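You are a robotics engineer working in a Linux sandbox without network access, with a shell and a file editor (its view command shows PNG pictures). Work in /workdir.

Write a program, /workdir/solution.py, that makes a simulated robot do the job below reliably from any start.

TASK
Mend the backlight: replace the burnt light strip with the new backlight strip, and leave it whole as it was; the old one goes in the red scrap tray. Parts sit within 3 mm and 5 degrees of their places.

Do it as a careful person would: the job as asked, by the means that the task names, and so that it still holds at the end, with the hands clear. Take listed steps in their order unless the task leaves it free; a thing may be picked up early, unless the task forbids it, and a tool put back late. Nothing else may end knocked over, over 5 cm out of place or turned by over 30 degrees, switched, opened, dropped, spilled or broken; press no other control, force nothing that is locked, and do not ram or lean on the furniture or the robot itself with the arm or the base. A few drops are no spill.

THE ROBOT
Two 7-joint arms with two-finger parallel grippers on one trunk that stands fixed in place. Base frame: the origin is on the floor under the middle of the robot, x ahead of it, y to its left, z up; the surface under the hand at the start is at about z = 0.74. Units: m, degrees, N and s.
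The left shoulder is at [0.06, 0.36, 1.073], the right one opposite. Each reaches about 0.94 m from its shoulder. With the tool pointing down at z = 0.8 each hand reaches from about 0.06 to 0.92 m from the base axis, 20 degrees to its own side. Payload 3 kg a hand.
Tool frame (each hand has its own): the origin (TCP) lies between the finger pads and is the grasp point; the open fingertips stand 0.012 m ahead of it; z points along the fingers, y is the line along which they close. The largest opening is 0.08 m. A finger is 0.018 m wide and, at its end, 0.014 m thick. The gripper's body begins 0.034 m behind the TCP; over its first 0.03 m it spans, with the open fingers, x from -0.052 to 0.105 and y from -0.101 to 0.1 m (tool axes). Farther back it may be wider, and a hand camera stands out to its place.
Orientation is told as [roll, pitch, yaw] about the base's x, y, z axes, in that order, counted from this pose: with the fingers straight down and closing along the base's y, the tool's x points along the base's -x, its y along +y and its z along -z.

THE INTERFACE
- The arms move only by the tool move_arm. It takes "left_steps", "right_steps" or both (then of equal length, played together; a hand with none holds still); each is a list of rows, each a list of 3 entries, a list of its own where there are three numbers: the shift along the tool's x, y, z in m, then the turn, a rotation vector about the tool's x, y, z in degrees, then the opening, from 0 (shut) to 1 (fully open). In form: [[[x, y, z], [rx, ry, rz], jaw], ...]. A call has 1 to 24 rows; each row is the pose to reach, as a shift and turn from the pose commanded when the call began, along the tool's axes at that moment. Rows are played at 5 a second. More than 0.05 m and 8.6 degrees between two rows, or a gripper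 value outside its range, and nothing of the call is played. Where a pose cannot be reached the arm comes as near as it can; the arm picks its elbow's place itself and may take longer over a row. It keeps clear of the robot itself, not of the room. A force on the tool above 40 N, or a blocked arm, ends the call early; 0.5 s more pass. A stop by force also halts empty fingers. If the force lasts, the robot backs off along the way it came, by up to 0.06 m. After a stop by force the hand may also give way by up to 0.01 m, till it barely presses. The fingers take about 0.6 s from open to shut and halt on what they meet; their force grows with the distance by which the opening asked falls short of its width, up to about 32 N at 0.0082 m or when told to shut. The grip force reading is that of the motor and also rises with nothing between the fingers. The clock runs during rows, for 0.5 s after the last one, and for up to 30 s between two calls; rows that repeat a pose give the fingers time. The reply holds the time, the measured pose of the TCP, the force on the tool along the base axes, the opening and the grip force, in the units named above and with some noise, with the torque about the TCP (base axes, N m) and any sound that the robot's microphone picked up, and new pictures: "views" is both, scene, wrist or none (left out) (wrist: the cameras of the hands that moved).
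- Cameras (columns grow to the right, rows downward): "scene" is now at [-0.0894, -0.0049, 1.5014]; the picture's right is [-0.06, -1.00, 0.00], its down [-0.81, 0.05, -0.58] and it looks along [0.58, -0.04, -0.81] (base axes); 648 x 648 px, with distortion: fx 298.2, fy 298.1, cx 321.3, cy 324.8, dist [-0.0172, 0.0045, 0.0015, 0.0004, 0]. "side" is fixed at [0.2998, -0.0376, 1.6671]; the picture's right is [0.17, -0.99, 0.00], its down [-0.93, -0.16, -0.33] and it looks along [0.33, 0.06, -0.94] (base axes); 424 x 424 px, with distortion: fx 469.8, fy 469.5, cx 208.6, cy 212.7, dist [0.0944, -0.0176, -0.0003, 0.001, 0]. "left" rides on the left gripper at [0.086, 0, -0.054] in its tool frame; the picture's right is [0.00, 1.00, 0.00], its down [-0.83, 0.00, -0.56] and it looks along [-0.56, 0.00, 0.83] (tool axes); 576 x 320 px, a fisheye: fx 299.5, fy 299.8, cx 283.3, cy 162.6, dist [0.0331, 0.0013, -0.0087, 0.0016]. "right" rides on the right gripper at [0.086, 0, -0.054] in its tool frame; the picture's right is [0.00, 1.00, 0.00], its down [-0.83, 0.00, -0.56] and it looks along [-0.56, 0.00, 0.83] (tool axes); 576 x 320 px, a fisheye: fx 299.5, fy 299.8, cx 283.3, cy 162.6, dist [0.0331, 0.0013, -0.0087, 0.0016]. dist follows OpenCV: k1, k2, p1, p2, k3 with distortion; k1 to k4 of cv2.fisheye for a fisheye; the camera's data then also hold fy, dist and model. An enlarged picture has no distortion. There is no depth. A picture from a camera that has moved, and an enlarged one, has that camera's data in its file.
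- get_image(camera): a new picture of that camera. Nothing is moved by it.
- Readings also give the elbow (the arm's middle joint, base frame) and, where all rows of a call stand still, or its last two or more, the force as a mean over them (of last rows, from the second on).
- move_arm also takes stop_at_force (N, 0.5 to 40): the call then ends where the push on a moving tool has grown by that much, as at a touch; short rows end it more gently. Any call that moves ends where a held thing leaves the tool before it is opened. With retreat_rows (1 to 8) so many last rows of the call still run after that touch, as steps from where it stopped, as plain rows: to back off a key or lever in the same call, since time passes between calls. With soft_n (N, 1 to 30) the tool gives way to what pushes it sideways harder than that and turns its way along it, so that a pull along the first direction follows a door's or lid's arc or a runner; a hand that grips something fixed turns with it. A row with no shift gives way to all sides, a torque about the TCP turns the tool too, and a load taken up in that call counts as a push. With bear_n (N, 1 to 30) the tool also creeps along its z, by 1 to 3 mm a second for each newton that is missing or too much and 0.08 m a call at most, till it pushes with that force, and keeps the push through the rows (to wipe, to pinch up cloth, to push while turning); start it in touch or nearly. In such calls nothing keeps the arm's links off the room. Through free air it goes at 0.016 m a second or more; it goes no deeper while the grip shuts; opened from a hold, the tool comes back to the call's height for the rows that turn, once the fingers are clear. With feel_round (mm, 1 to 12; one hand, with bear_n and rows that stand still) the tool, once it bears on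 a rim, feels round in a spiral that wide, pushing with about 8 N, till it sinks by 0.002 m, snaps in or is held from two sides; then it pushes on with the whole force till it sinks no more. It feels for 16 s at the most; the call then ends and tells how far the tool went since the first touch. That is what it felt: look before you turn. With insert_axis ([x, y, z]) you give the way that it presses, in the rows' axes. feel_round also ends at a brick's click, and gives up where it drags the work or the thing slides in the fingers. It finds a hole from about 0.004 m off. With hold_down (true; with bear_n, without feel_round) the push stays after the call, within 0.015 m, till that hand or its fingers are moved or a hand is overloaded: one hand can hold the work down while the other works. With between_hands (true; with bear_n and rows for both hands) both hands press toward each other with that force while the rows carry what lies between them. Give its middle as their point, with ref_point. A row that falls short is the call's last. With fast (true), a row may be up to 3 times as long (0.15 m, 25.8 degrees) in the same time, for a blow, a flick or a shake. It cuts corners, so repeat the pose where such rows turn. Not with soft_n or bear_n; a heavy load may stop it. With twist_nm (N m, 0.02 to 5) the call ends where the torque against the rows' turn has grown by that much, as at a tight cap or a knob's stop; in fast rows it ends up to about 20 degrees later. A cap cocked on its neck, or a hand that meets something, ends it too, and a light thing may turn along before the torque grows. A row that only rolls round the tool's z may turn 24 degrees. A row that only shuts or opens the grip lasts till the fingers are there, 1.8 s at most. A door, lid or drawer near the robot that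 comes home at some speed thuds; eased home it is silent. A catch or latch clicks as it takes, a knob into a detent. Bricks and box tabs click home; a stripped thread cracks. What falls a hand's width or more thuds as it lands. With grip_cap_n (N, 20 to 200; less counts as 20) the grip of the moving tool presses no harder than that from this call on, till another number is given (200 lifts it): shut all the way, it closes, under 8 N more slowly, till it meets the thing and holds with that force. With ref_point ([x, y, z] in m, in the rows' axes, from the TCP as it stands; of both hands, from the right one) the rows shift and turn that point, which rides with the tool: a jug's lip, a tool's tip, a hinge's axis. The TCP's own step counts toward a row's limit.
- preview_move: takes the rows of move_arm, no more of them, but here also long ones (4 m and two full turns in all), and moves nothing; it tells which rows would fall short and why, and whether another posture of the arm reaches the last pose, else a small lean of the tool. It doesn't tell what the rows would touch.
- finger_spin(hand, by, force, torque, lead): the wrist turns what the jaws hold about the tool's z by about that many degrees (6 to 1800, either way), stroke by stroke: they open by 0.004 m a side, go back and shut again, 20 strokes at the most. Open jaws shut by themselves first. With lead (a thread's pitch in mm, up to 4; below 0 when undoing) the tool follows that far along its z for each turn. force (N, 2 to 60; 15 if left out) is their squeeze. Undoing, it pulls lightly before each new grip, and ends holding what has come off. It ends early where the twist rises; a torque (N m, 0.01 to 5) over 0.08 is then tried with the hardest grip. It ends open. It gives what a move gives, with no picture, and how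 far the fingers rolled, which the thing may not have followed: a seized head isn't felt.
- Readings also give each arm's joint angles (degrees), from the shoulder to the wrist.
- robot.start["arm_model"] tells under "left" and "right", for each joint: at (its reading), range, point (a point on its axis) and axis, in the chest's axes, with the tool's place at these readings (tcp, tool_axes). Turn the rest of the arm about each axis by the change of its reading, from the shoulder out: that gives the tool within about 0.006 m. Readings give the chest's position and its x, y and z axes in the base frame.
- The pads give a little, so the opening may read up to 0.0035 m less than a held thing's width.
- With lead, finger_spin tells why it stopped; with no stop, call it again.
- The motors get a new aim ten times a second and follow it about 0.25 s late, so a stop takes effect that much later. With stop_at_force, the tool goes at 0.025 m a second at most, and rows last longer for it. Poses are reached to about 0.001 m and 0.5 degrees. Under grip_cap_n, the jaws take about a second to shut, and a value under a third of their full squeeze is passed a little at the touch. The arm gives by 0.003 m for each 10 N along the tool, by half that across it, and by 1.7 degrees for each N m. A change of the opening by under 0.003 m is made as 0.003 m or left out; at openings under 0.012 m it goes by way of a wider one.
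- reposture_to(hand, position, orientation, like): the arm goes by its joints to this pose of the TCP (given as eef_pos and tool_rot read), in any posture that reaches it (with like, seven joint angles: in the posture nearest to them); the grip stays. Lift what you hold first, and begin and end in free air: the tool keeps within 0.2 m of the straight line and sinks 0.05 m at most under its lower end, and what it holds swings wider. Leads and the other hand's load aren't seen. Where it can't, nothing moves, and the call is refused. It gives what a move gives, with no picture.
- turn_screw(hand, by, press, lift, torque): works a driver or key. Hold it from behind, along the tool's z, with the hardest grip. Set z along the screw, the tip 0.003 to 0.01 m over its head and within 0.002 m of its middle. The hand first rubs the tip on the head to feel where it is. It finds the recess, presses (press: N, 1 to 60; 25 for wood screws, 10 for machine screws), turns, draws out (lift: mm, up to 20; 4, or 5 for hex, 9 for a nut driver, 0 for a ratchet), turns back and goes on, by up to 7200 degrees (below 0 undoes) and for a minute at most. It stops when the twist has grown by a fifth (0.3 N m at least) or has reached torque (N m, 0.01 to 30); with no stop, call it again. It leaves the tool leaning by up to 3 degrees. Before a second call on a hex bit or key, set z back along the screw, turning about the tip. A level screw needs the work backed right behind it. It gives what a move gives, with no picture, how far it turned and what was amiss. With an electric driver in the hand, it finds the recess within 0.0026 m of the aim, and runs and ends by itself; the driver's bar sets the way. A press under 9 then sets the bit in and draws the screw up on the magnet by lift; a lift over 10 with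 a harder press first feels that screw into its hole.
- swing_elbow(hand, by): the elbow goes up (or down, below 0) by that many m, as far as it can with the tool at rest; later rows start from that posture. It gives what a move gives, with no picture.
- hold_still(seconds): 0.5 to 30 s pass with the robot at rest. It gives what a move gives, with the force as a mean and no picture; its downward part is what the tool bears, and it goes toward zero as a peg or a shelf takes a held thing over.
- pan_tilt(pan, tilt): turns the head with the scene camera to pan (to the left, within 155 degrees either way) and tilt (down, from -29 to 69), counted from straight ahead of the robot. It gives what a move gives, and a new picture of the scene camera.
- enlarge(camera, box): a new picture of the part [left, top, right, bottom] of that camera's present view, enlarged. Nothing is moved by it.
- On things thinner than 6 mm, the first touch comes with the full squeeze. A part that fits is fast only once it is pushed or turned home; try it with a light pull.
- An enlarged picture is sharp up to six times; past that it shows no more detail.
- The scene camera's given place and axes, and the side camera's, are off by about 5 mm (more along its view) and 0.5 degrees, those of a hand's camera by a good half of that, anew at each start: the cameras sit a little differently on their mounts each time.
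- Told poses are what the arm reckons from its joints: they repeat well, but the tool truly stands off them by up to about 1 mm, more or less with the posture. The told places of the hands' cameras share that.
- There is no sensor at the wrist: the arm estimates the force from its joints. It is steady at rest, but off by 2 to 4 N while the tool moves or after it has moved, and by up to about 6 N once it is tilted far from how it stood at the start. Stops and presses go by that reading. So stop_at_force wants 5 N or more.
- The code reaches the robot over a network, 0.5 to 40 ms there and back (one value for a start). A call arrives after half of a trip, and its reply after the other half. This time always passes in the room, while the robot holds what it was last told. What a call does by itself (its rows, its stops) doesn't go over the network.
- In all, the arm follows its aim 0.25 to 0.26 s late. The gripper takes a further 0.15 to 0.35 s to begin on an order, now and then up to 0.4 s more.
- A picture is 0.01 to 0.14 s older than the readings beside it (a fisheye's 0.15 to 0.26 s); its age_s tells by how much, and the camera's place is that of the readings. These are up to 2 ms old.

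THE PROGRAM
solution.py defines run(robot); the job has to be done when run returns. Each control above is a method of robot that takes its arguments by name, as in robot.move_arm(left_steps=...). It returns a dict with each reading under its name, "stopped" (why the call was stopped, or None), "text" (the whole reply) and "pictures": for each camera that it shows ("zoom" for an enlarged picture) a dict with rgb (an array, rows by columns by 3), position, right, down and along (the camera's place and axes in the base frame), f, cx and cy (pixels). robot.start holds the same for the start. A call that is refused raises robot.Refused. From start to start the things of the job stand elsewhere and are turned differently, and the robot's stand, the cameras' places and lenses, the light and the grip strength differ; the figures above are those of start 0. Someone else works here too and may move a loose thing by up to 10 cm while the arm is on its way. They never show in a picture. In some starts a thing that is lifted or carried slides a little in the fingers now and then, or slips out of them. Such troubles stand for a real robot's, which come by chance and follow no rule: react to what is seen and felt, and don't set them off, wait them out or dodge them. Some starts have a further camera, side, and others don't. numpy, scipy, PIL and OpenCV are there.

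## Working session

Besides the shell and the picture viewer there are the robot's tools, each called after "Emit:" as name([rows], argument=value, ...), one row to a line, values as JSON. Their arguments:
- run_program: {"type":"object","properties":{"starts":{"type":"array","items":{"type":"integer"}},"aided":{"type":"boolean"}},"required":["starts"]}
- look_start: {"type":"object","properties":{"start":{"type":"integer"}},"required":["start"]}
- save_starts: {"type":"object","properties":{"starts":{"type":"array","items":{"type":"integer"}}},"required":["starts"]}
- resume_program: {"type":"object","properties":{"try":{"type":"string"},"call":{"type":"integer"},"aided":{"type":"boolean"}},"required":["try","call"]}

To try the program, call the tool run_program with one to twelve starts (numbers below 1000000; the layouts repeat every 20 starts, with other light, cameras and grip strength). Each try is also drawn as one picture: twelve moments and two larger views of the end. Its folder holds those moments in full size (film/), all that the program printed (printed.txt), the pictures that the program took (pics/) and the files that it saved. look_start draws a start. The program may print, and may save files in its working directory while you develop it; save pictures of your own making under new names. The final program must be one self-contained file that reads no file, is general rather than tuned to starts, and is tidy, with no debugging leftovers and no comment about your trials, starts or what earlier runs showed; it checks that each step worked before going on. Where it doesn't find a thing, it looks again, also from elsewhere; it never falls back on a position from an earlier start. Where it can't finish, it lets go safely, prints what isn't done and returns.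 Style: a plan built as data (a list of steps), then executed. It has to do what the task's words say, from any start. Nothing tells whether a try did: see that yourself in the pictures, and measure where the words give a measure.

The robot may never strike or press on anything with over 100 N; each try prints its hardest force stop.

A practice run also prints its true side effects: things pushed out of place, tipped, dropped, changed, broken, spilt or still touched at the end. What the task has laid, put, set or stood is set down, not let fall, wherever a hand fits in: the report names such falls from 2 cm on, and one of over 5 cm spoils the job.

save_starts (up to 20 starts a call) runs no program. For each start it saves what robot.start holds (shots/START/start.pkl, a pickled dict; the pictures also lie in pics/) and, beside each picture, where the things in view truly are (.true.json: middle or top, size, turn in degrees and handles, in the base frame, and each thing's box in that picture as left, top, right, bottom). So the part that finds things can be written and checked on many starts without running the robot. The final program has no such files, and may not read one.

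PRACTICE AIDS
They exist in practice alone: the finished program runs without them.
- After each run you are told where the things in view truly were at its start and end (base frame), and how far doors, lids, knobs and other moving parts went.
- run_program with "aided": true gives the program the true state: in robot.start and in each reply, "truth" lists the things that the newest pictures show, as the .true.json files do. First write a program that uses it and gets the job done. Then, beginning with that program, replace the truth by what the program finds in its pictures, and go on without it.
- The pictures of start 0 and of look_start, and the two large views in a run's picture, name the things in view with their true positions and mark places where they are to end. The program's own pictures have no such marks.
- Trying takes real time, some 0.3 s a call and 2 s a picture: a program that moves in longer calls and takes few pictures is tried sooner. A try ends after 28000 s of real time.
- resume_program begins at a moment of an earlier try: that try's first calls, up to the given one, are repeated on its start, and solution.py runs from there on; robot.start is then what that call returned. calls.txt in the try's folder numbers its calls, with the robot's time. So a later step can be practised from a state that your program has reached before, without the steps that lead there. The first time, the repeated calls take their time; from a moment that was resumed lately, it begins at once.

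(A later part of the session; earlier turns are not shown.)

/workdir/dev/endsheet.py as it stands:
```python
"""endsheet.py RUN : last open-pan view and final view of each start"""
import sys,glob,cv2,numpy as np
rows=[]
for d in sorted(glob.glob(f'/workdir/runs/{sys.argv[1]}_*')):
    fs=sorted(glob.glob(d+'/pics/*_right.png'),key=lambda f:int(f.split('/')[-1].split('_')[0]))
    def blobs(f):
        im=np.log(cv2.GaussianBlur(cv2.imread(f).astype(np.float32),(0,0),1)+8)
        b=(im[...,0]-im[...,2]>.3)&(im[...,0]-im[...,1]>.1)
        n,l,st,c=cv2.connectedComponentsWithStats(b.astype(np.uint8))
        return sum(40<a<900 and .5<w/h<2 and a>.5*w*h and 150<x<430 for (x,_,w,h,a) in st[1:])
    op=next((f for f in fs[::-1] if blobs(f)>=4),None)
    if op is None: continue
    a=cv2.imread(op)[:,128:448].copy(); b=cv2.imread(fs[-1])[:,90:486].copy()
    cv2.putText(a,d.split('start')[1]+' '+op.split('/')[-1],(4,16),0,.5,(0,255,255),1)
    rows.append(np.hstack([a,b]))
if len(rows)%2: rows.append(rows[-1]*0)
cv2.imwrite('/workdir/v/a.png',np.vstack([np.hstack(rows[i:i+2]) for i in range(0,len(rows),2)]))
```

View /workdir/v/a.png

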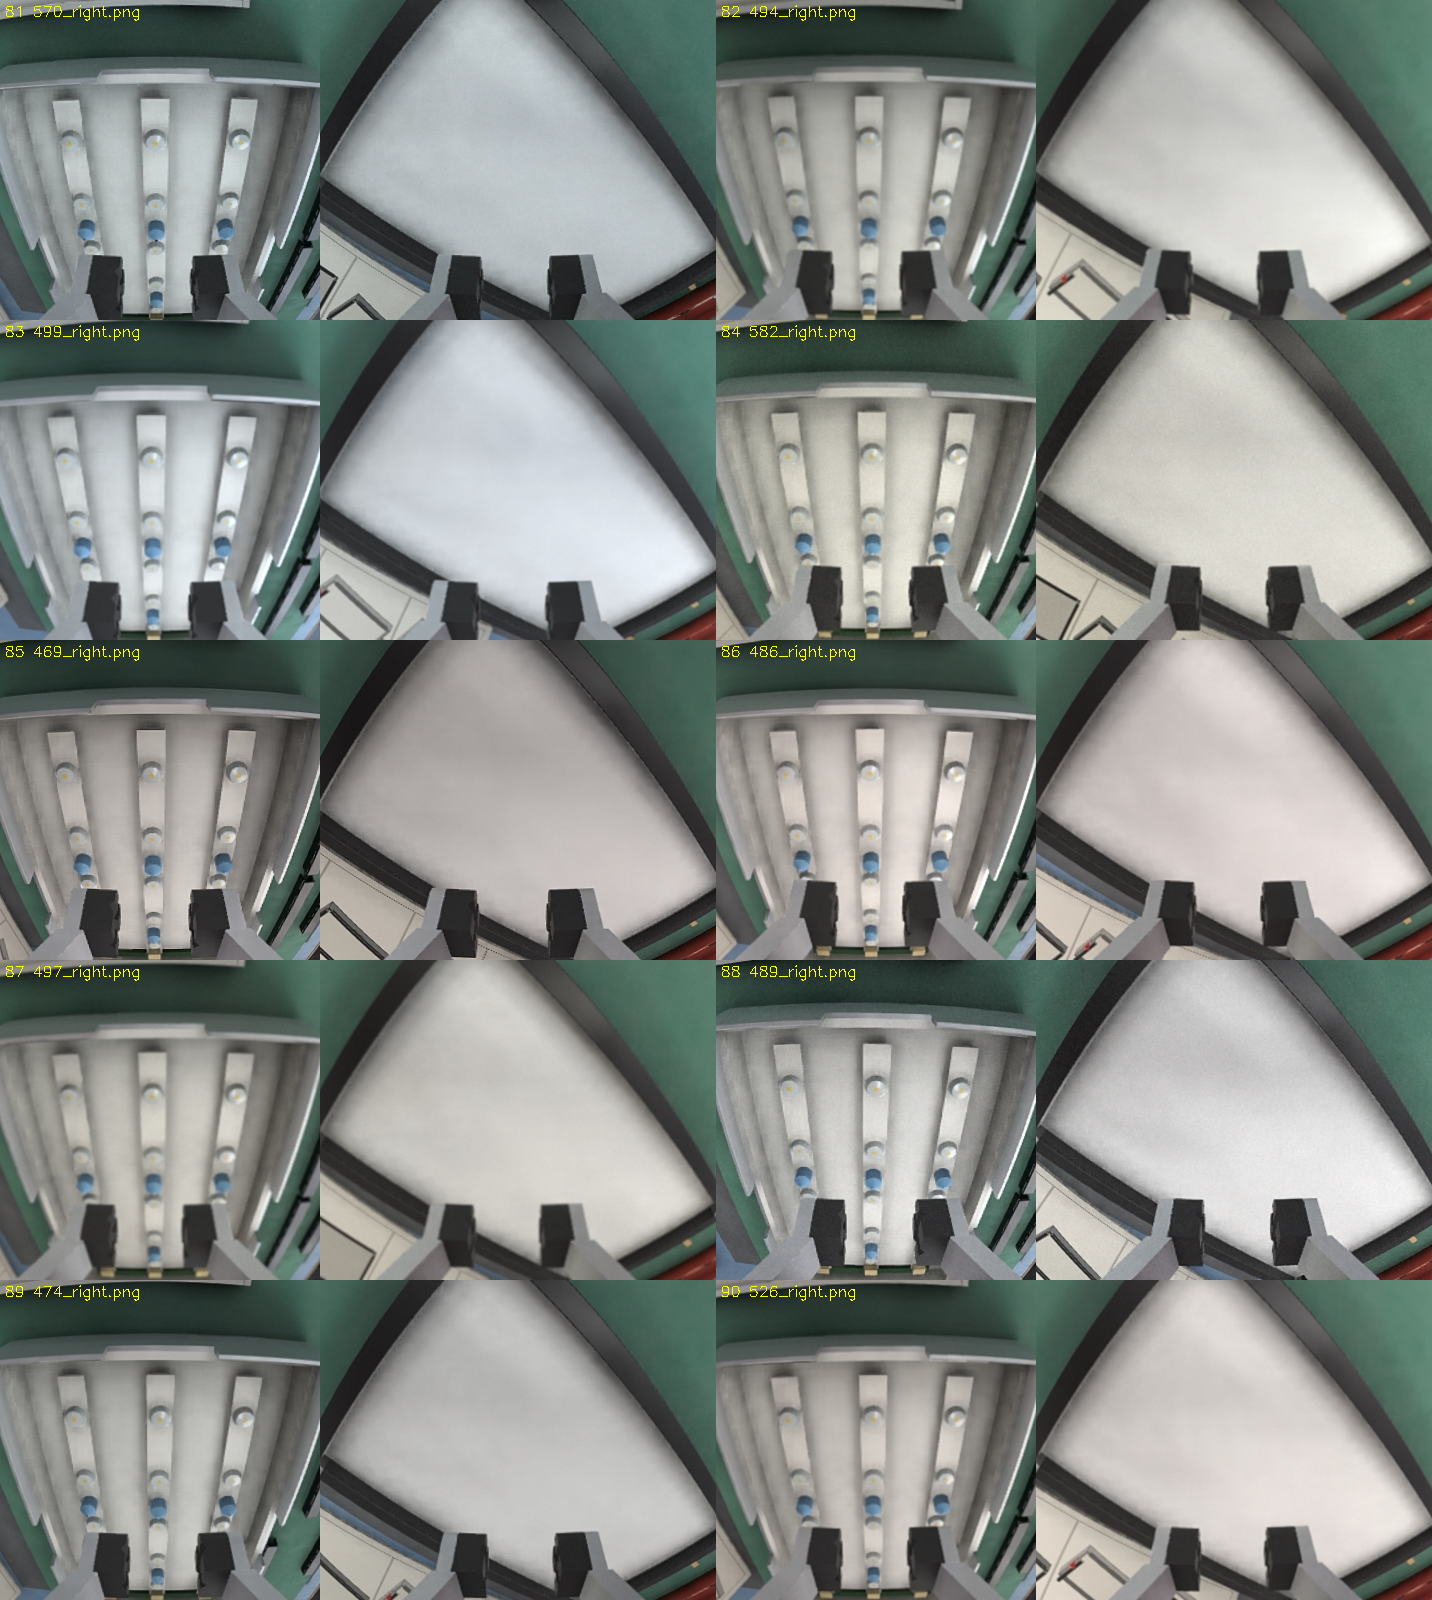

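Emit:
run_program(starts=[91,92,93,94,95,96,97,98,99,100])

```text
start 91: the program ran to its end; ended at 835 s after 611 calls; force stops 0; side effects: none; picture: runs/048_start91/film.png
truly, at the start (base frame, m): new backlight strip middle [0.617, 0.135, 0.763], turned 0.0 degrees; framed diffuser middle [0.647, -0.09, 0.782], turned -90.0 degrees; long rim bar middle [0.556, -0.09, 0.786], turned -90.0 degrees; long rim bar middle [0.738, -0.09, 0.786], turned -90.0 degrees; short rim bar middle [0.647, 0.061, 0.786], turned -90.0 degrees; short rim bar middle [0.647, -0.241, 0.786], turned -90.0 degrees; backlight scrap top [0.617, 0.245, 0.752], turned -90.0 degrees; red scrap tray middle [0.617, 0.245, 0.759], turned -90.0 degrees; repair board middle [0.617, -0.12, 0.749], turned -90.0 degrees; backlight pan middle [0.647, -0.09, 0.768], turned -90.0 degrees
truly, at the end (base frame, m): new backlight strip middle [0.649, -0.092, 0.762], turned -91.0 degrees; framed diffuser middle [0.65, -0.093, 0.782], turned -91.0 degrees; long rim bar middle [0.558, -0.092, 0.786], turned -91.0 degrees; long rim bar middle [0.741, -0.094, 0.786], turned -91.0 degrees; short rim bar middle [0.651, 0.059, 0.786], turned -91.0 degrees; short rim bar middle [0.648, -0.244, 0.786], turned -91.0 degrees; burnt light strip middle [0.618, 0.244, 0.757], turned 0.0 degrees; backlight scrap top [0.617, 0.245, 0.752], turned -90.0 degrees; red scrap tray middle [0.617, 0.245, 0.759], turned -90.0 degrees; white lead plug middle [0.746, -0.643, 0.752], turned 0.0 degrees; repair board middle [0.618, -0.12, 0.749], turned -90.0 degrees; grey lead plug middle [0.733, -0.703, 0.752], turned -2.0 degrees; yellow cloth middle [0.82, 0.484, 0.76], its own corners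 [[0.727, 0.553, 0.741], [0.762, 0.452, 0.741], [0.883, 0.389, 0.741], [0.813, 0.57, 0.758]], 22% lying open; white lead middle [0.84, -0.643, 0.751]; backlight pan middle [0.649, -0.093, 0.768], turned -91.0 degrees; lead board middle [0.84, -0.698, 0.744], turned -90.0 degrees

start 92: the program ran to its end; ended at 826 s after 600 calls; force stops 2, the hardest at 40 N; side effects: none; picture: runs/048_start92/film.png
truly, at the start (base frame, m): new backlight strip middle [0.517, 0.085, 0.763], turned 0.0 degrees; framed diffuser middle [0.547, -0.14, 0.782], turned -90.0 degrees; long rim bar middle [0.456, -0.14, 0.786], turned -90.0 degrees; long rim bar middle [0.638, -0.14, 0.786], turned -90.0 degrees; short rim bar middle [0.547, 0.011, 0.786], turned -90.0 degrees; short rim bar middle [0.547, -0.291, 0.786], turned -90.0 degrees; backlight scrap top [0.509, 0.172, 0.752], turned -98.0 degrees; red scrap tray middle [0.509, 0.172, 0.759], turned -98.0 degrees; repair board middle [0.517, -0.17, 0.749], turned -90.0 degrees; backlight pan middle [0.547, -0.14, 0.768], turned -90.0 degrees; yellow cloth middle [0.72, 0.434, 0.76], its own corners [[0.627, 0.504, 0.741], [0.662, 0.402, 0.741], [0.782, 0.339, 0.741], [0.713, 0.52, 0.758]], 22% lying open; leaflet middle [0.818, -0.254, 0.873], turned -88.0 degrees
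truly, at the end (base frame, m): new backlight strip middle [0.548, -0.14, 0.762], turned -90.0 degrees; framed diffuser middle [0.548, -0.141, 0.782], turned -90.0 degrees; long rim bar middle [0.457, -0.141, 0.786], turned -90.0 degrees; long rim bar middle [0.639, -0.141, 0.786], turned -90.0 degrees; short rim bar middle [0.548, 0.011, 0.786], turned -90.0 degrees; short rim bar middle [0.548, -0.292, 0.786], turned -90.0 degrees; burnt light strip middle [0.51, 0.17, 0.757], turned -8.0 degrees; backlight scrap top [0.509, 0.172, 0.752], turned -98.0 degrees; red scrap tray middle [0.509, 0.172, 0.759], turned -98.0 degrees; white lead plug middle [0.646, -0.693, 0.752], turned 0.0 degrees; repair board middle [0.517, -0.17, 0.749], turned -90.0 degrees; grey lead plug middle [0.634, -0.753, 0.752], turned -2.0 degrees; yellow cloth middle [0.72, 0.434, 0.76], its own corners [[0.627, 0.504, 0.741], [0.662, 0.402, 0.741], [0.782, 0.339, 0.741], [0.713, 0.52, 0.758]], 22% lying open; backlight pan middle [0.548, -0.141, 0.768], turned -90.0 degrees; leaflet middle [0.818, -0.254, 0.873], turned -88.0 degrees; blue lead plug middle [0.604, -0.808, 0.752], turned -4.0 degrees

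start 93: the program ran to its end; ended at 840 s after 593 calls; force stops 1, the hardest at 40 N; side effects: none; picture: runs/048_start93/film.png
truly, at the start (base frame, m): new backlight strip middle [0.517, 0.085, 0.763], turned 0.0 degrees; framed diffuser middle [0.547, -0.14, 0.782], turned -90.0 degrees; long rim bar middle [0.456, -0.14, 0.786], turned -90.0 degrees; long rim bar middle [0.638, -0.14, 0.786], turned -90.0 degrees; short rim bar middle [0.547, 0.011, 0.786], turned -90.0 degrees; short rim bar middle [0.547, -0.291, 0.786], turned -90.0 degrees; backlight scrap top [0.517, 0.195, 0.752], turned -90.0 degrees; red scrap tray middle [0.517, 0.195, 0.759], turned -90.0 degrees; repair board middle [0.517, -0.17, 0.749], turned -90.0 degrees; backlight pan middle [0.547, -0.14, 0.768], turned -90.0 degrees; yellow cloth middle [0.72, 0.434, 0.76], its own corners [[0.627, 0.504, 0.741], [0.662, 0.402, 0.741], [0.782, 0.339, 0.741], [0.713, 0.52, 0.758]], 22% lying open; leaflet middle [0.827, -0.111, 0.873], turned -81.0 degrees
truly, at the end (base frame, m): new backlight strip middle [0.548, -0.14, 0.762], turned -90.0 degrees; framed diffuser middle [0.548, -0.141, 0.782], turned -90.0 degrees; long rim bar middle [0.457, -0.14, 0.786], turned -90.0 degrees; long rim bar middle [0.639, -0.141, 0.786], turned -90.0 degrees; short rim bar middle [0.549, 0.011, 0.786], turned -90.0 degrees; short rim bar middle [0.548, -0.292, 0.786], turned -90.0 degrees; burnt light strip middle [0.516, 0.194, 0.757], turned 0.0 degrees; backlight scrap top [0.517, 0.195, 0.752], turned -90.0 degrees; red scrap tray middle [0.517, 0.195, 0.759], turned -90.0 degrees; white lead plug middle [0.646, -0.693, 0.752], turned 0.0 degrees; repair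 board middle [0.517, -0.17, 0.749], turned -90.0 degrees; grey lead plug middle [0.634, -0.753, 0.752], turned -2.0 degrees; yellow cloth middle [0.72, 0.434, 0.76], its own corners [[0.627, 0.504, 0.741], [0.662, 0.402, 0.741], [0.782, 0.339, 0.741], [0.713, 0.52, 0.758]], 22% lying open; backlight pan middle [0.548, -0.141, 0.768], turned -90.0 degrees; blue lead plug middle [0.604, -0.808, 0.752], turned -4.0 degrees; lead board middle [0.74, -0.748, 0.744], turned -90.0 degrees

start 94: the program ran to its end; ended at 841 s after 619 calls; force stops 1, the hardest at 40 N; side effects: none; picture: runs/048_start94/film.png
truly, at the start (base frame, m): new backlight strip middle [0.617, 0.035, 0.763], turned 0.0 degrees; framed diffuser middle [0.647, -0.19, 0.782], turned -90.0 degrees; long rim bar middle [0.556, -0.19, 0.786], turned -90.0 degrees; long rim bar middle [0.738, -0.19, 0.786], turned -90.0 degrees; short rim bar middle [0.647, -0.038, 0.786], turned -90.0 degrees; short rim bar middle [0.647, -0.341, 0.786], turned -90.0 degrees; backlight scrap top [0.617, 0.145, 0.752], turned -90.0 degrees; red scrap tray middle [0.617, 0.145, 0.759], turned -90.0 degrees; repair board middle [0.617, -0.22, 0.749], turned -90.0 degrees; backlight pan middle [0.647, -0.19, 0.768], turned -90.0 degrees; yellow cloth middle [0.82, 0.384, 0.76], its own corners [[0.727, 0.454, 0.741], [0.762, 0.352, 0.741], [0.882, 0.289, 0.741], [0.813, 0.47, 0.758]], 22% lying open
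truly, at the end (base frame, m): new backlight strip middle [0.649, -0.192, 0.762], turned -90.0 degrees; framed diffuser middle [0.65, -0.192, 0.782], turned -90.0 degrees; long rim bar middle [0.558, -0.191, 0.786], turned -90.0 degrees; long rim bar middle [0.741, -0.192, 0.786], turned -91.0 degrees; short rim bar middle [0.651, -0.04, 0.786], turned -90.0 degrees; short rim bar middle [0.648, -0.343, 0.786], turned -90.0 degrees; burnt light strip middle [0.618, 0.143, 0.757], turned 0.0 degrees; backlight scrap top [0.617, 0.145, 0.752], turned -90.0 degrees; red scrap tray middle [0.617, 0.145, 0.759], turned -90.0 degrees; white lead plug middle [0.746, -0.743, 0.752], turned 0.0 degrees; repair board middle [0.618, -0.22, 0.749], turned -90.0 degrees; grey lead plug middle [0.734, -0.803, 0.752], turned -2.0 degrees; yellow cloth middle [0.82, 0.384, 0.76], its own corners [[0.727, 0.454, 0.741], [0.762, 0.352, 0.741], [0.882, 0.289, 0.741], [0.813, 0.47, 0.758]], 22% lying open; backlight pan middle [0.649, -0.192, 0.768], turned -90.0 degrees; blue lead plug middle [0.704, -0.858, 0.752], turned -4.0 degrees; lead board middle [0.84, -0.798, 0.744], turned -90.0 degrees

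start 95: the program ran to its end; ended at 837 s after 608 calls; force stops 2, the hardest at 40 N; side effects: none; picture: runs/048_start95/film.png
truly, at the start (base frame, m): new backlight strip middle [0.467, 0.185, 0.763], turned 0.0 degrees; framed diffuser middle [0.497, -0.04, 0.782], turned -90.0 degrees; long rim bar middle [0.406, -0.04, 0.786], turned -90.0 degrees; long rim bar middle [0.588, -0.04, 0.786], turned -90.0 degrees; short rim bar middle [0.497, 0.111, 0.786], turned -90.0 degrees; short rim bar middle [0.497, -0.191, 0.786], turned -90.0 degrees; backlight scrap top [0.467, 0.295, 0.752], turned -90.0 degrees; leaflet middle [0.781, -0.105, 0.873], turned -81.0 degrees; red scrap tray middle [0.467, 0.295, 0.759], turned -90.0 degrees; backlight pan middle [0.497, -0.04, 0.768], turned -90.0 degrees; repair board middle [0.467, -0.07, 0.749], turned -90.0 degrees
truly, at the end (base frame, m): new backlight strip middle [0.499, -0.042, 0.762], turned -91.0 degrees; framed diffuser middle [0.499, -0.042, 0.782], turned -91.0 degrees; long rim bar middle [0.408, -0.041, 0.786], turned -91.0 degrees; long rim bar middle [0.59, -0.043, 0.786], turned -91.0 degrees; short rim bar middle [0.501, 0.109, 0.786], turned -91.0 degrees; short rim bar middle [0.497, -0.193, 0.786], turned -91.0 degrees; burnt light strip middle [0.465, 0.291, 0.757], turned 1.0 degrees; backlight scrap top [0.467, 0.294, 0.752], turned -90.0 degrees; red scrap tray middle [0.467, 0.294, 0.759], turned -90.0 degrees; white lead plug middle [0.596, -0.593, 0.752], turned 0.0 degrees; repair board middle [0.467, -0.07, 0.749], turned -90.0 degrees; grey lead plug middle [0.584, -0.653, 0.752], turned -2.0 degrees; yellow cloth middle [0.67, 0.534, 0.76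], its own corners [[0.577, 0.604, 0.741], [0.612, 0.502, 0.741], [0.732, 0.439, 0.741], [0.663, 0.62, 0.758]], 22% lying open; backlight pan middle [0.499, -0.042, 0.768], turned -91.0 degrees; blue lead plug middle [0.554, -0.708, 0.752], turned -4.0 degrees; lead board middle [0.69, -0.648, 0.744], turned -90.0 degrees

start 96: the program ran to its end; ended at 805 s after 579 calls; force stops 2, the hardest at 40 N; side effects: none; picture: runs/048_start96/film.png
truly, at the start (base frame, m): new backlight strip middle [0.567, 0.085, 0.763], turned 0.0 degrees; framed diffuser middle [0.597, -0.14, 0.782], turned -90.0 degrees; long rim bar middle [0.506, -0.14, 0.786], turned -90.0 degrees; long rim bar middle [0.688, -0.14, 0.786], turned -90.0 degrees; short rim bar middle [0.597, 0.011, 0.786], turned -90.0 degrees; short rim bar middle [0.597, -0.291, 0.786], turned -90.0 degrees; backlight scrap top [0.567, 0.195, 0.752], turned -90.0 degrees; red scrap tray middle [0.567, 0.195, 0.759], turned -90.0 degrees; repair board middle [0.567, -0.17, 0.749], turned -90.0 degrees; backlight pan middle [0.597, -0.14, 0.768], turned -90.0 degrees
truly, at the end (base frame, m): new backlight strip middle [0.599, -0.141, 0.762], turned -91.0 degrees; framed diffuser middle [0.599, -0.141, 0.782], turned -91.0 degrees; long rim bar middle [0.508, -0.14, 0.786], turned -90.0 degrees; long rim bar middle [0.69, -0.141, 0.786], turned -91.0 degrees; short rim bar middle [0.6, 0.011, 0.786], turned -90.0 degrees; short rim bar middle [0.598, -0.292, 0.786], turned -90.0 degrees; burnt light strip middle [0.568, 0.194, 0.757], turned 0.0 degrees; backlight scrap top [0.567, 0.195, 0.752], turned -90.0 degrees; red scrap tray middle [0.567, 0.195, 0.759],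 turned -90.0 degrees; white lead plug middle [0.696, -0.693, 0.752], turned 0.0 degrees; repair board middle [0.567, -0.17, 0.749], turned -90.0 degrees; grey lead plug middle [0.684, -0.753, 0.752], turned -2.0 degrees; yellow cloth middle [0.77, 0.434, 0.76], its own corners [[0.677, 0.504, 0.741], [0.712, 0.402, 0.741], [0.832, 0.339, 0.741], [0.763, 0.52, 0.758]], 22% lying open; backlight pan middle [0.599, -0.14, 0.768], turned -90.0 degrees; blue lead plug middle [0.654, -0.808, 0.752], turned -4.0 degrees; leaflet middle [0.859, -0.193, 0.873], turned -94.0 degrees

start 97: the program ran to its end; ended at 1124 s after 790 calls; force stops 3, the hardest at 41 N; side effects: none; picture: runs/048_start97/film.png
truly, at the start (base frame, m): new backlight strip middle [0.467, 0.185, 0.763], turned 0.0 degrees; framed diffuser middle [0.497, -0.04, 0.782], turned -90.0 degrees; long rim bar middle [0.406, -0.04, 0.786], turned -90.0 degrees; long rim bar middle [0.588, -0.04, 0.786], turned -90.0 degrees; short rim bar middle [0.497, 0.111, 0.786], turned -90.0 degrees; short rim bar middle [0.497, -0.191, 0.786], turned -90.0 degrees; backlight scrap top [0.467, 0.295, 0.752], turned -90.0 degrees; leaflet middle [0.773, -0.146, 0.873], turned -83.0 degrees; backlight pan middle [0.497, -0.04, 0.768], turned -90.0 degrees; repair board middle [0.467, -0.07, 0.749], turned -90.0 degrees; red scrap tray middle [0.467, 0.295, 0.759], turned -90.0 degrees; yellow cloth middle [0.67, 0.534, 0.76], its own corners [[0.577, 0.603, 0.741], [0.612, 0.502, 0.741], [0.733, 0.439, 0.741], [0.663, 0.62, 0.758]], 22% lying open
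truly, at the end (base frame, m): new backlight strip middle [0.497, -0.039, 0.762], turned -91.0 degrees; framed diffuser middle [0.497, -0.04, 0.782], turned -90.0 degrees; long rim bar middle [0.406, -0.039, 0.786], turned -91.0 degrees; long rim bar middle [0.588, -0.04, 0.786], turned -90.0 degrees; short rim bar middle [0.498, 0.112, 0.786], turned -90.0 degrees; short rim bar middle [0.496, -0.191, 0.786], turned -90.0 degrees; burnt light strip middle [0.466, 0.294, 0.757], turned 0.0 degrees; backlight scrap top [0.467, 0.295, 0.752], turned -90.0 degrees; red scrap tray middle [0.467, 0.295, 0.759], turned -90.0 degrees; white lead plug middle [0.596, -0.593, 0.752], turned 0.0 degrees; repair board middle [0.467, -0.07, 0.749], turned -90.0 degrees; grey lead plug middle [0.583, -0.653, 0.752], turned -2.0 degrees; yellow cloth middle [0.67, 0.534, 0.76], its own corners [[0.577, 0.603, 0.741], [0.612, 0.502, 0.741], [0.733, 0.439, 0.741], [0.663, 0.62, 0.758]], 22% lying open; backlight pan middle [0.497, -0.04, 0.768], turned -90.0 degrees; white lead middle [0.69, -0.593, 0.751]; leaflet middle [0.773, -0.146, 0.873], turned -83.0 degrees
Could not put in the diffuser: the diffuser does not go into its seat.
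Could not put in the near rim bar: the near rim bar is not where it was.
Could not put in the near rim bar: stopped in row 6 (right hand): the held thing left the tool; the commanded pose is now the measured one.
Could not put in the near rim bar: the near rim bar had to be slid clear first.

start 98: the program ran to its end; ended at 837 s after 608 calls; force stops 2, the hardest at 40 N; side effects: none; picture: runs/048_start98/film.png
truly, at the start (base frame, m): new backlight strip middle [0.517, 0.085, 0.763], turned 0.0 degrees; framed diffuser middle [0.547, -0.14, 0.782], turned -90.0 degrees; long rim bar middle [0.456, -0.14, 0.786], turned -90.0 degrees; long rim bar middle [0.638, -0.14, 0.786], turned -90.0 degrees; short rim bar middle [0.547, 0.011, 0.786], turned -90.0 degrees; short rim bar middle [0.547, -0.291, 0.786], turned -90.0 degrees; backlight scrap top [0.517, 0.195, 0.752], turned -90.0 degrees; red scrap tray middle [0.517, 0.195, 0.759], turned -90.0 degrees; repair board middle [0.517, -0.17, 0.749], turned -90.0 degrees; backlight pan middle [0.547, -0.14, 0.768], turned -90.0 degrees; white lead plug middle [0.646, -0.693, 0.752], turned 0.0 degrees; leaflet middle [0.833, -0.107, 0.873], turned -80.0 degrees; white lead middle [0.74, -0.693, 0.751]; grey lead plug middle [0.634, -0.753, 0.752], turned -2.0 degrees; yellow cloth middle [0.72, 0.434, 0.76], its own corners [[0.627, 0.504, 0.741], [0.662, 0.402, 0.741], [0.782, 0.339, 0.741], [0.713, 0.52, 0.758]], 22% lying open
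truly, at the end (base frame, m): new backlight strip middle [0.55, -0.143, 0.762], turned -90.0 degrees; framed diffuser middle [0.55, -0.143, 0.782], turned -91.0 degrees; long rim bar middle [0.459, -0.142, 0.786], turned -91.0 degrees; long rim bar middle [0.641, -0.143, 0.786], turned -91.0 degrees; short rim bar middle [0.551, 0.009, 0.786], turned -91.0 degrees; short rim bar middle [0.549, -0.294, 0.786], turned -91.0 degrees; burnt light strip middle [0.516, 0.192, 0.757], turned 0.0 degrees; backlight scrap top [0.517, 0.194, 0.752], turned -90.0 degrees; red scrap tray middle [0.517, 0.194, 0.759], turned -90.0 degrees; white lead plug middle [0.646, -0.693, 0.752], turned 0.0 degrees; repair board middle [0.517, -0.17, 0.749], turned -90.0 degrees; grey lead plug middle [0.634, -0.753, 0.752], turned -2.0 degrees; yellow cloth middle [0.72, 0.434, 0.76], its own corners [[0.627, 0.504, 0.741], [0.662, 0.402, 0.741], [0.782, 0.339, 0.741], [0.713, 0.52, 0.758]], 22% lying open; backlight pan middle [0.55, -0.143, 0.768], turned -91.0 degrees; blue lead plug middle [0.604, -0.808, 0.752], turned -4.0 degrees; lead board middle [0.74, -0.748, 0.744], turned -90.0 degrees

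start 99: the program ran to its end; ended at 878 s after 634 calls; force stops 0; side effects: none; picture: runs/048_start99/film.png
truly, at the start (base frame, m): new backlight strip middle [0.517, 0.085, 0.763], turned 0.0 degrees; framed diffuser middle [0.547, -0.14, 0.782], turned -90.0 degrees; long rim bar middle [0.456, -0.14, 0.786], turned -90.0 degrees; long rim bar middle [0.638, -0.14, 0.786], turned -90.0 degrees; short rim bar middle [0.547, 0.011, 0.786], turned -90.0 degrees; short rim bar middle [0.547, -0.291, 0.786], turned -90.0 degrees; backlight scrap top [0.517, 0.195, 0.752], turned -90.0 degrees; red scrap tray middle [0.517, 0.195, 0.759], turned -90.0 degrees; repair board middle [0.517, -0.17, 0.749], turned -90.0 degrees; yellow cloth middle [0.72, 0.434, 0.76], its own corners [[0.627, 0.504, 0.741], [0.662, 0.402, 0.741], [0.782, 0.339, 0.741], [0.713, 0.52, 0.758]], 22% lying open; backlight pan middle [0.547, -0.14, 0.768], turned -90.0 degrees; white lead plug middle [0.646, -0.693, 0.752], turned 0.0 degrees; leaflet middle [0.844, -0.1, 0.873], turned -80.0 degrees; white lead middle [0.74, -0.693, 0.751]; grey lead plug middle [0.634, -0.753, 0.752], turned -2.0 degrees
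truly, at the end (base frame, m): new backlight strip middle [0.549, -0.141, 0.762], turned -91.0 degrees; framed diffuser middle [0.549, -0.141, 0.782], turned -90.0 degrees; long rim bar middle [0.458, -0.141, 0.786], turned -90.0 degrees; long rim bar middle [0.64, -0.142, 0.786], turned -90.0 degrees; short rim bar middle [0.55, 0.01, 0.786], turned -90.0 degrees; short rim bar middle [0.548, -0.292, 0.786], turned -90.0 degrees; burnt light strip middle [0.518, 0.194, 0.757], turned 0.0 degrees; backlight scrap top [0.517, 0.195, 0.752], turned -90.0 degrees; red scrap tray middle [0.517, 0.195, 0.759], turned -90.0 degrees; white lead plug middle [0.646, -0.693, 0.752], turned 0.0 degrees; repair board middle [0.517, -0.17, 0.749], turned -90.0 degrees; grey lead plug middle [0.634, -0.753, 0.752], turned -2.0 degrees; yellow cloth middle [0.72, 0.434, 0.76], its own corners [[0.627, 0.504, 0.741], [0.662, 0.402, 0.741], [0.782, 0.339, 0.741], [0.713, 0.52, 0.758]], 22% lying open; backlight pan middle [0.549, -0.141, 0.768], turned -90.0 degrees; lead board middle [0.74, -0.748, 0.744], turned -90.0 degrees; white lead plug middle [0.834, -0.693, 0.752], turned 179.0 degrees
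Could not put in the right rim bar: the right rim bar is not where it was.

start 100: the program ran to its end; ended at 1142 s after 780 calls; force stops 1, the hardest at 40 N; side effects: none; picture: runs/048_start100/film.png
truly, at the start (base frame, m): new backlight strip middle [0.617, 0.085, 0.763], turned 0.0 degrees; framed diffuser middle [0.647, -0.14, 0.782], turned -90.0 degrees; long rim bar middle [0.556, -0.14, 0.786], turned -90.0 degrees; long rim bar middle [0.738, -0.14, 0.786], turned -90.0 degrees; short rim bar middle [0.647, 0.012, 0.786], turned -90.0 degrees; short rim bar middle [0.647, -0.291, 0.786], turned -90.0 degrees; backlight scrap top [0.617, 0.195, 0.752], turned -90.0 degrees; red scrap tray middle [0.617, 0.195, 0.759], turned -90.0 degrees; repair board middle [0.617, -0.17, 0.749], turned -90.0 degrees; backlight pan middle [0.647, -0.14, 0.768], turned -90.0 degrees; leaflet middle [0.908, -0.096, 0.873], turned -92.0 degrees
truly, at the end (base frame, m): new backlight strip middle [0.652, -0.143, 0.762], turned -90.0 degrees; framed diffuser middle [0.652, -0.143, 0.782], turned -91.0 degrees; long rim bar middle [0.56, -0.142, 0.786], turned -90.0 degrees; long rim bar middle [0.743, -0.144, 0.786], turned -91.0 degrees; short rim bar middle [0.653, 0.008, 0.786], turned -90.0 degrees; short rim bar middle [0.65, -0.294, 0.786], turned -90.0 degrees; burnt light strip middle [0.618, 0.193, 0.757], turned 0.0 degrees; backlight scrap top [0.617, 0.195, 0.752], turned -90.0 degrees; red scrap tray middle [0.617, 0.195, 0.759], turned -90.0 degrees; white lead plug middle [0.746, -0.693, 0.752], turned 0.0 degrees; repair board middle [0.618, -0.17, 0.749], turned -90.0 degrees; grey lead plug middle [0.734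, -0.753, 0.752], turned -2.0 degrees; yellow cloth middle [0.82, 0.434, 0.76], its own corners [[0.727, 0.504, 0.741], [0.762, 0.402, 0.741], [0.882, 0.339, 0.741], [0.813, 0.52, 0.758]], 22% lying open; backlight pan middle [0.652, -0.143, 0.768], turned -90.0 degrees; lead board middle [0.84, -0.748, 0.744], turned -90.0 degrees; grey lead middle [0.84, -0.753, 0.751]
Could not take off the right rim bar: stopped in row 14 (right hand): the held thing left the tool; the commanded pose is now the measured one.
Could not put in the diffuser: stopped in row 8 (right hand): the held thing left the tool; the commanded pose is now the measured one.
Could not put in the diffuser: stopped in row 4 (right hand): the held thing left the tool; the commanded pose is now the measured one.
Could not put in the diffuser: stopped in row 9 (right hand): the held thing left the tool; the commanded pose is now the measured one.
```

```bash
cd /workdir; md5sum solution.py solution_v12.py runs/048_start100/solution.py runs/047_start81/solution.py; cat src/*.py | md5sum; python dev/endsheet.py 048; for s in 97 100; do echo == $s; cat runs/048_start$s/printed.txt; done
```

```text
e89bfe31d0118df6053a401c5601c1c7  solution.py
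e89bfe31d0118df6053a401c5601c1c7  solution_v12.py
e89bfe31d0118df6053a401c5601c1c7  runs/048_start100/solution.py
e89bfe31d0118df6053a401c5601c1c7  runs/047_start81/solution.py
e89bfe31d0118df6053a401c5601c1c7  -
== 97
Could not put in the diffuser: the diffuser does not go into its seat.
Could not put in the near rim bar: the near rim bar is not where it was.
Could not put in the near rim bar: stopped in row 6 (right hand): the held thing left the tool; the commanded pose is now the measured one.
Could not put in the near rim bar: the near rim bar had to be slid clear first.
== 100
Could not take off the right rim bar: stopped in row 14 (right hand): the held thing left the tool; the commanded pose is now the measured one.
Could not put in the diffuser: stopped in row 8 (right hand): the held thing left the tool; the commanded pose is now the measured one.
Could not put in the diffuser: stopped in row 4 (right hand): the held thing left the tool; the commanded pose is now the measured one.
Could not put in the diffuser: stopped in row 9 (right hand): the held thing left the tool; the commanded pose is now the measured one.
```

View /workdir/v/a.png

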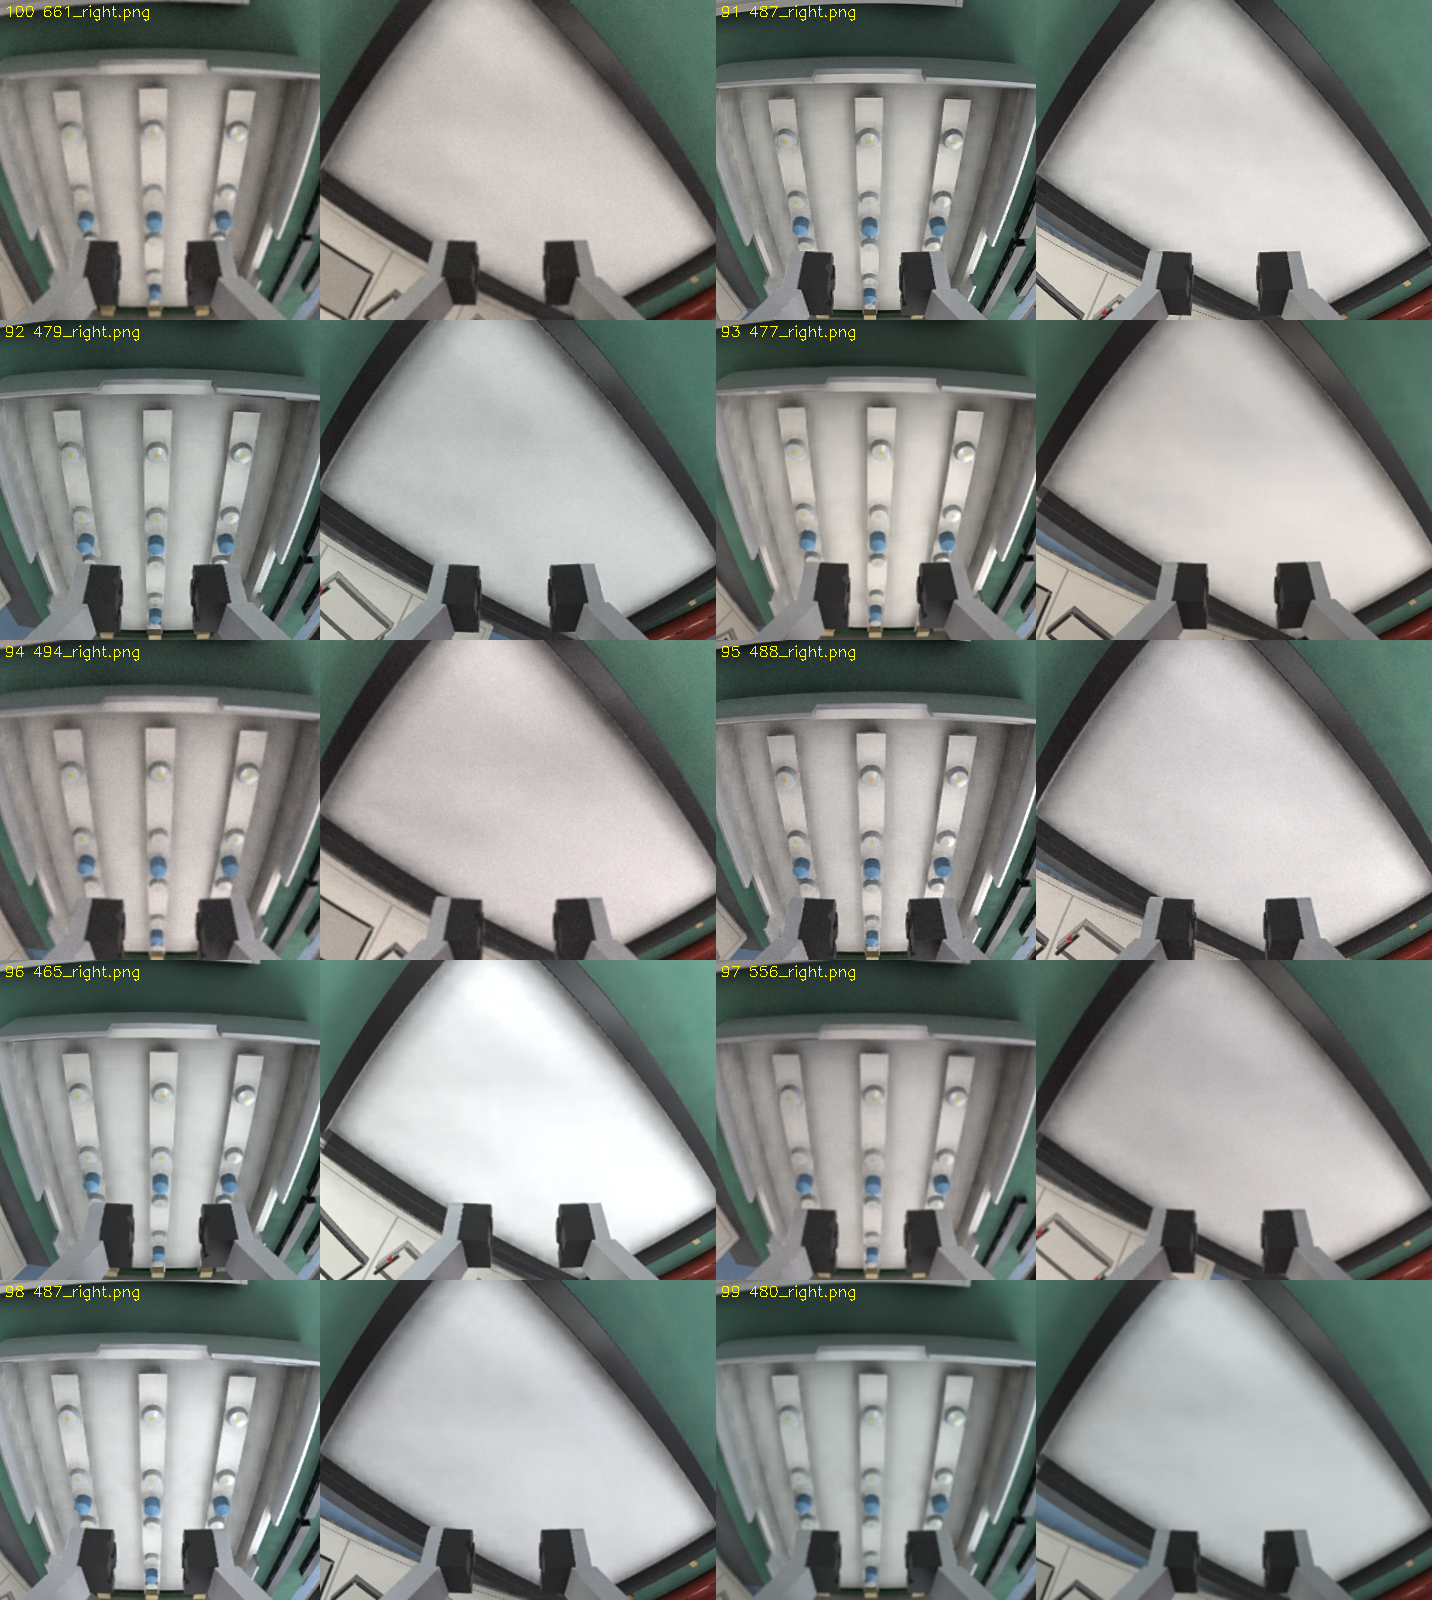

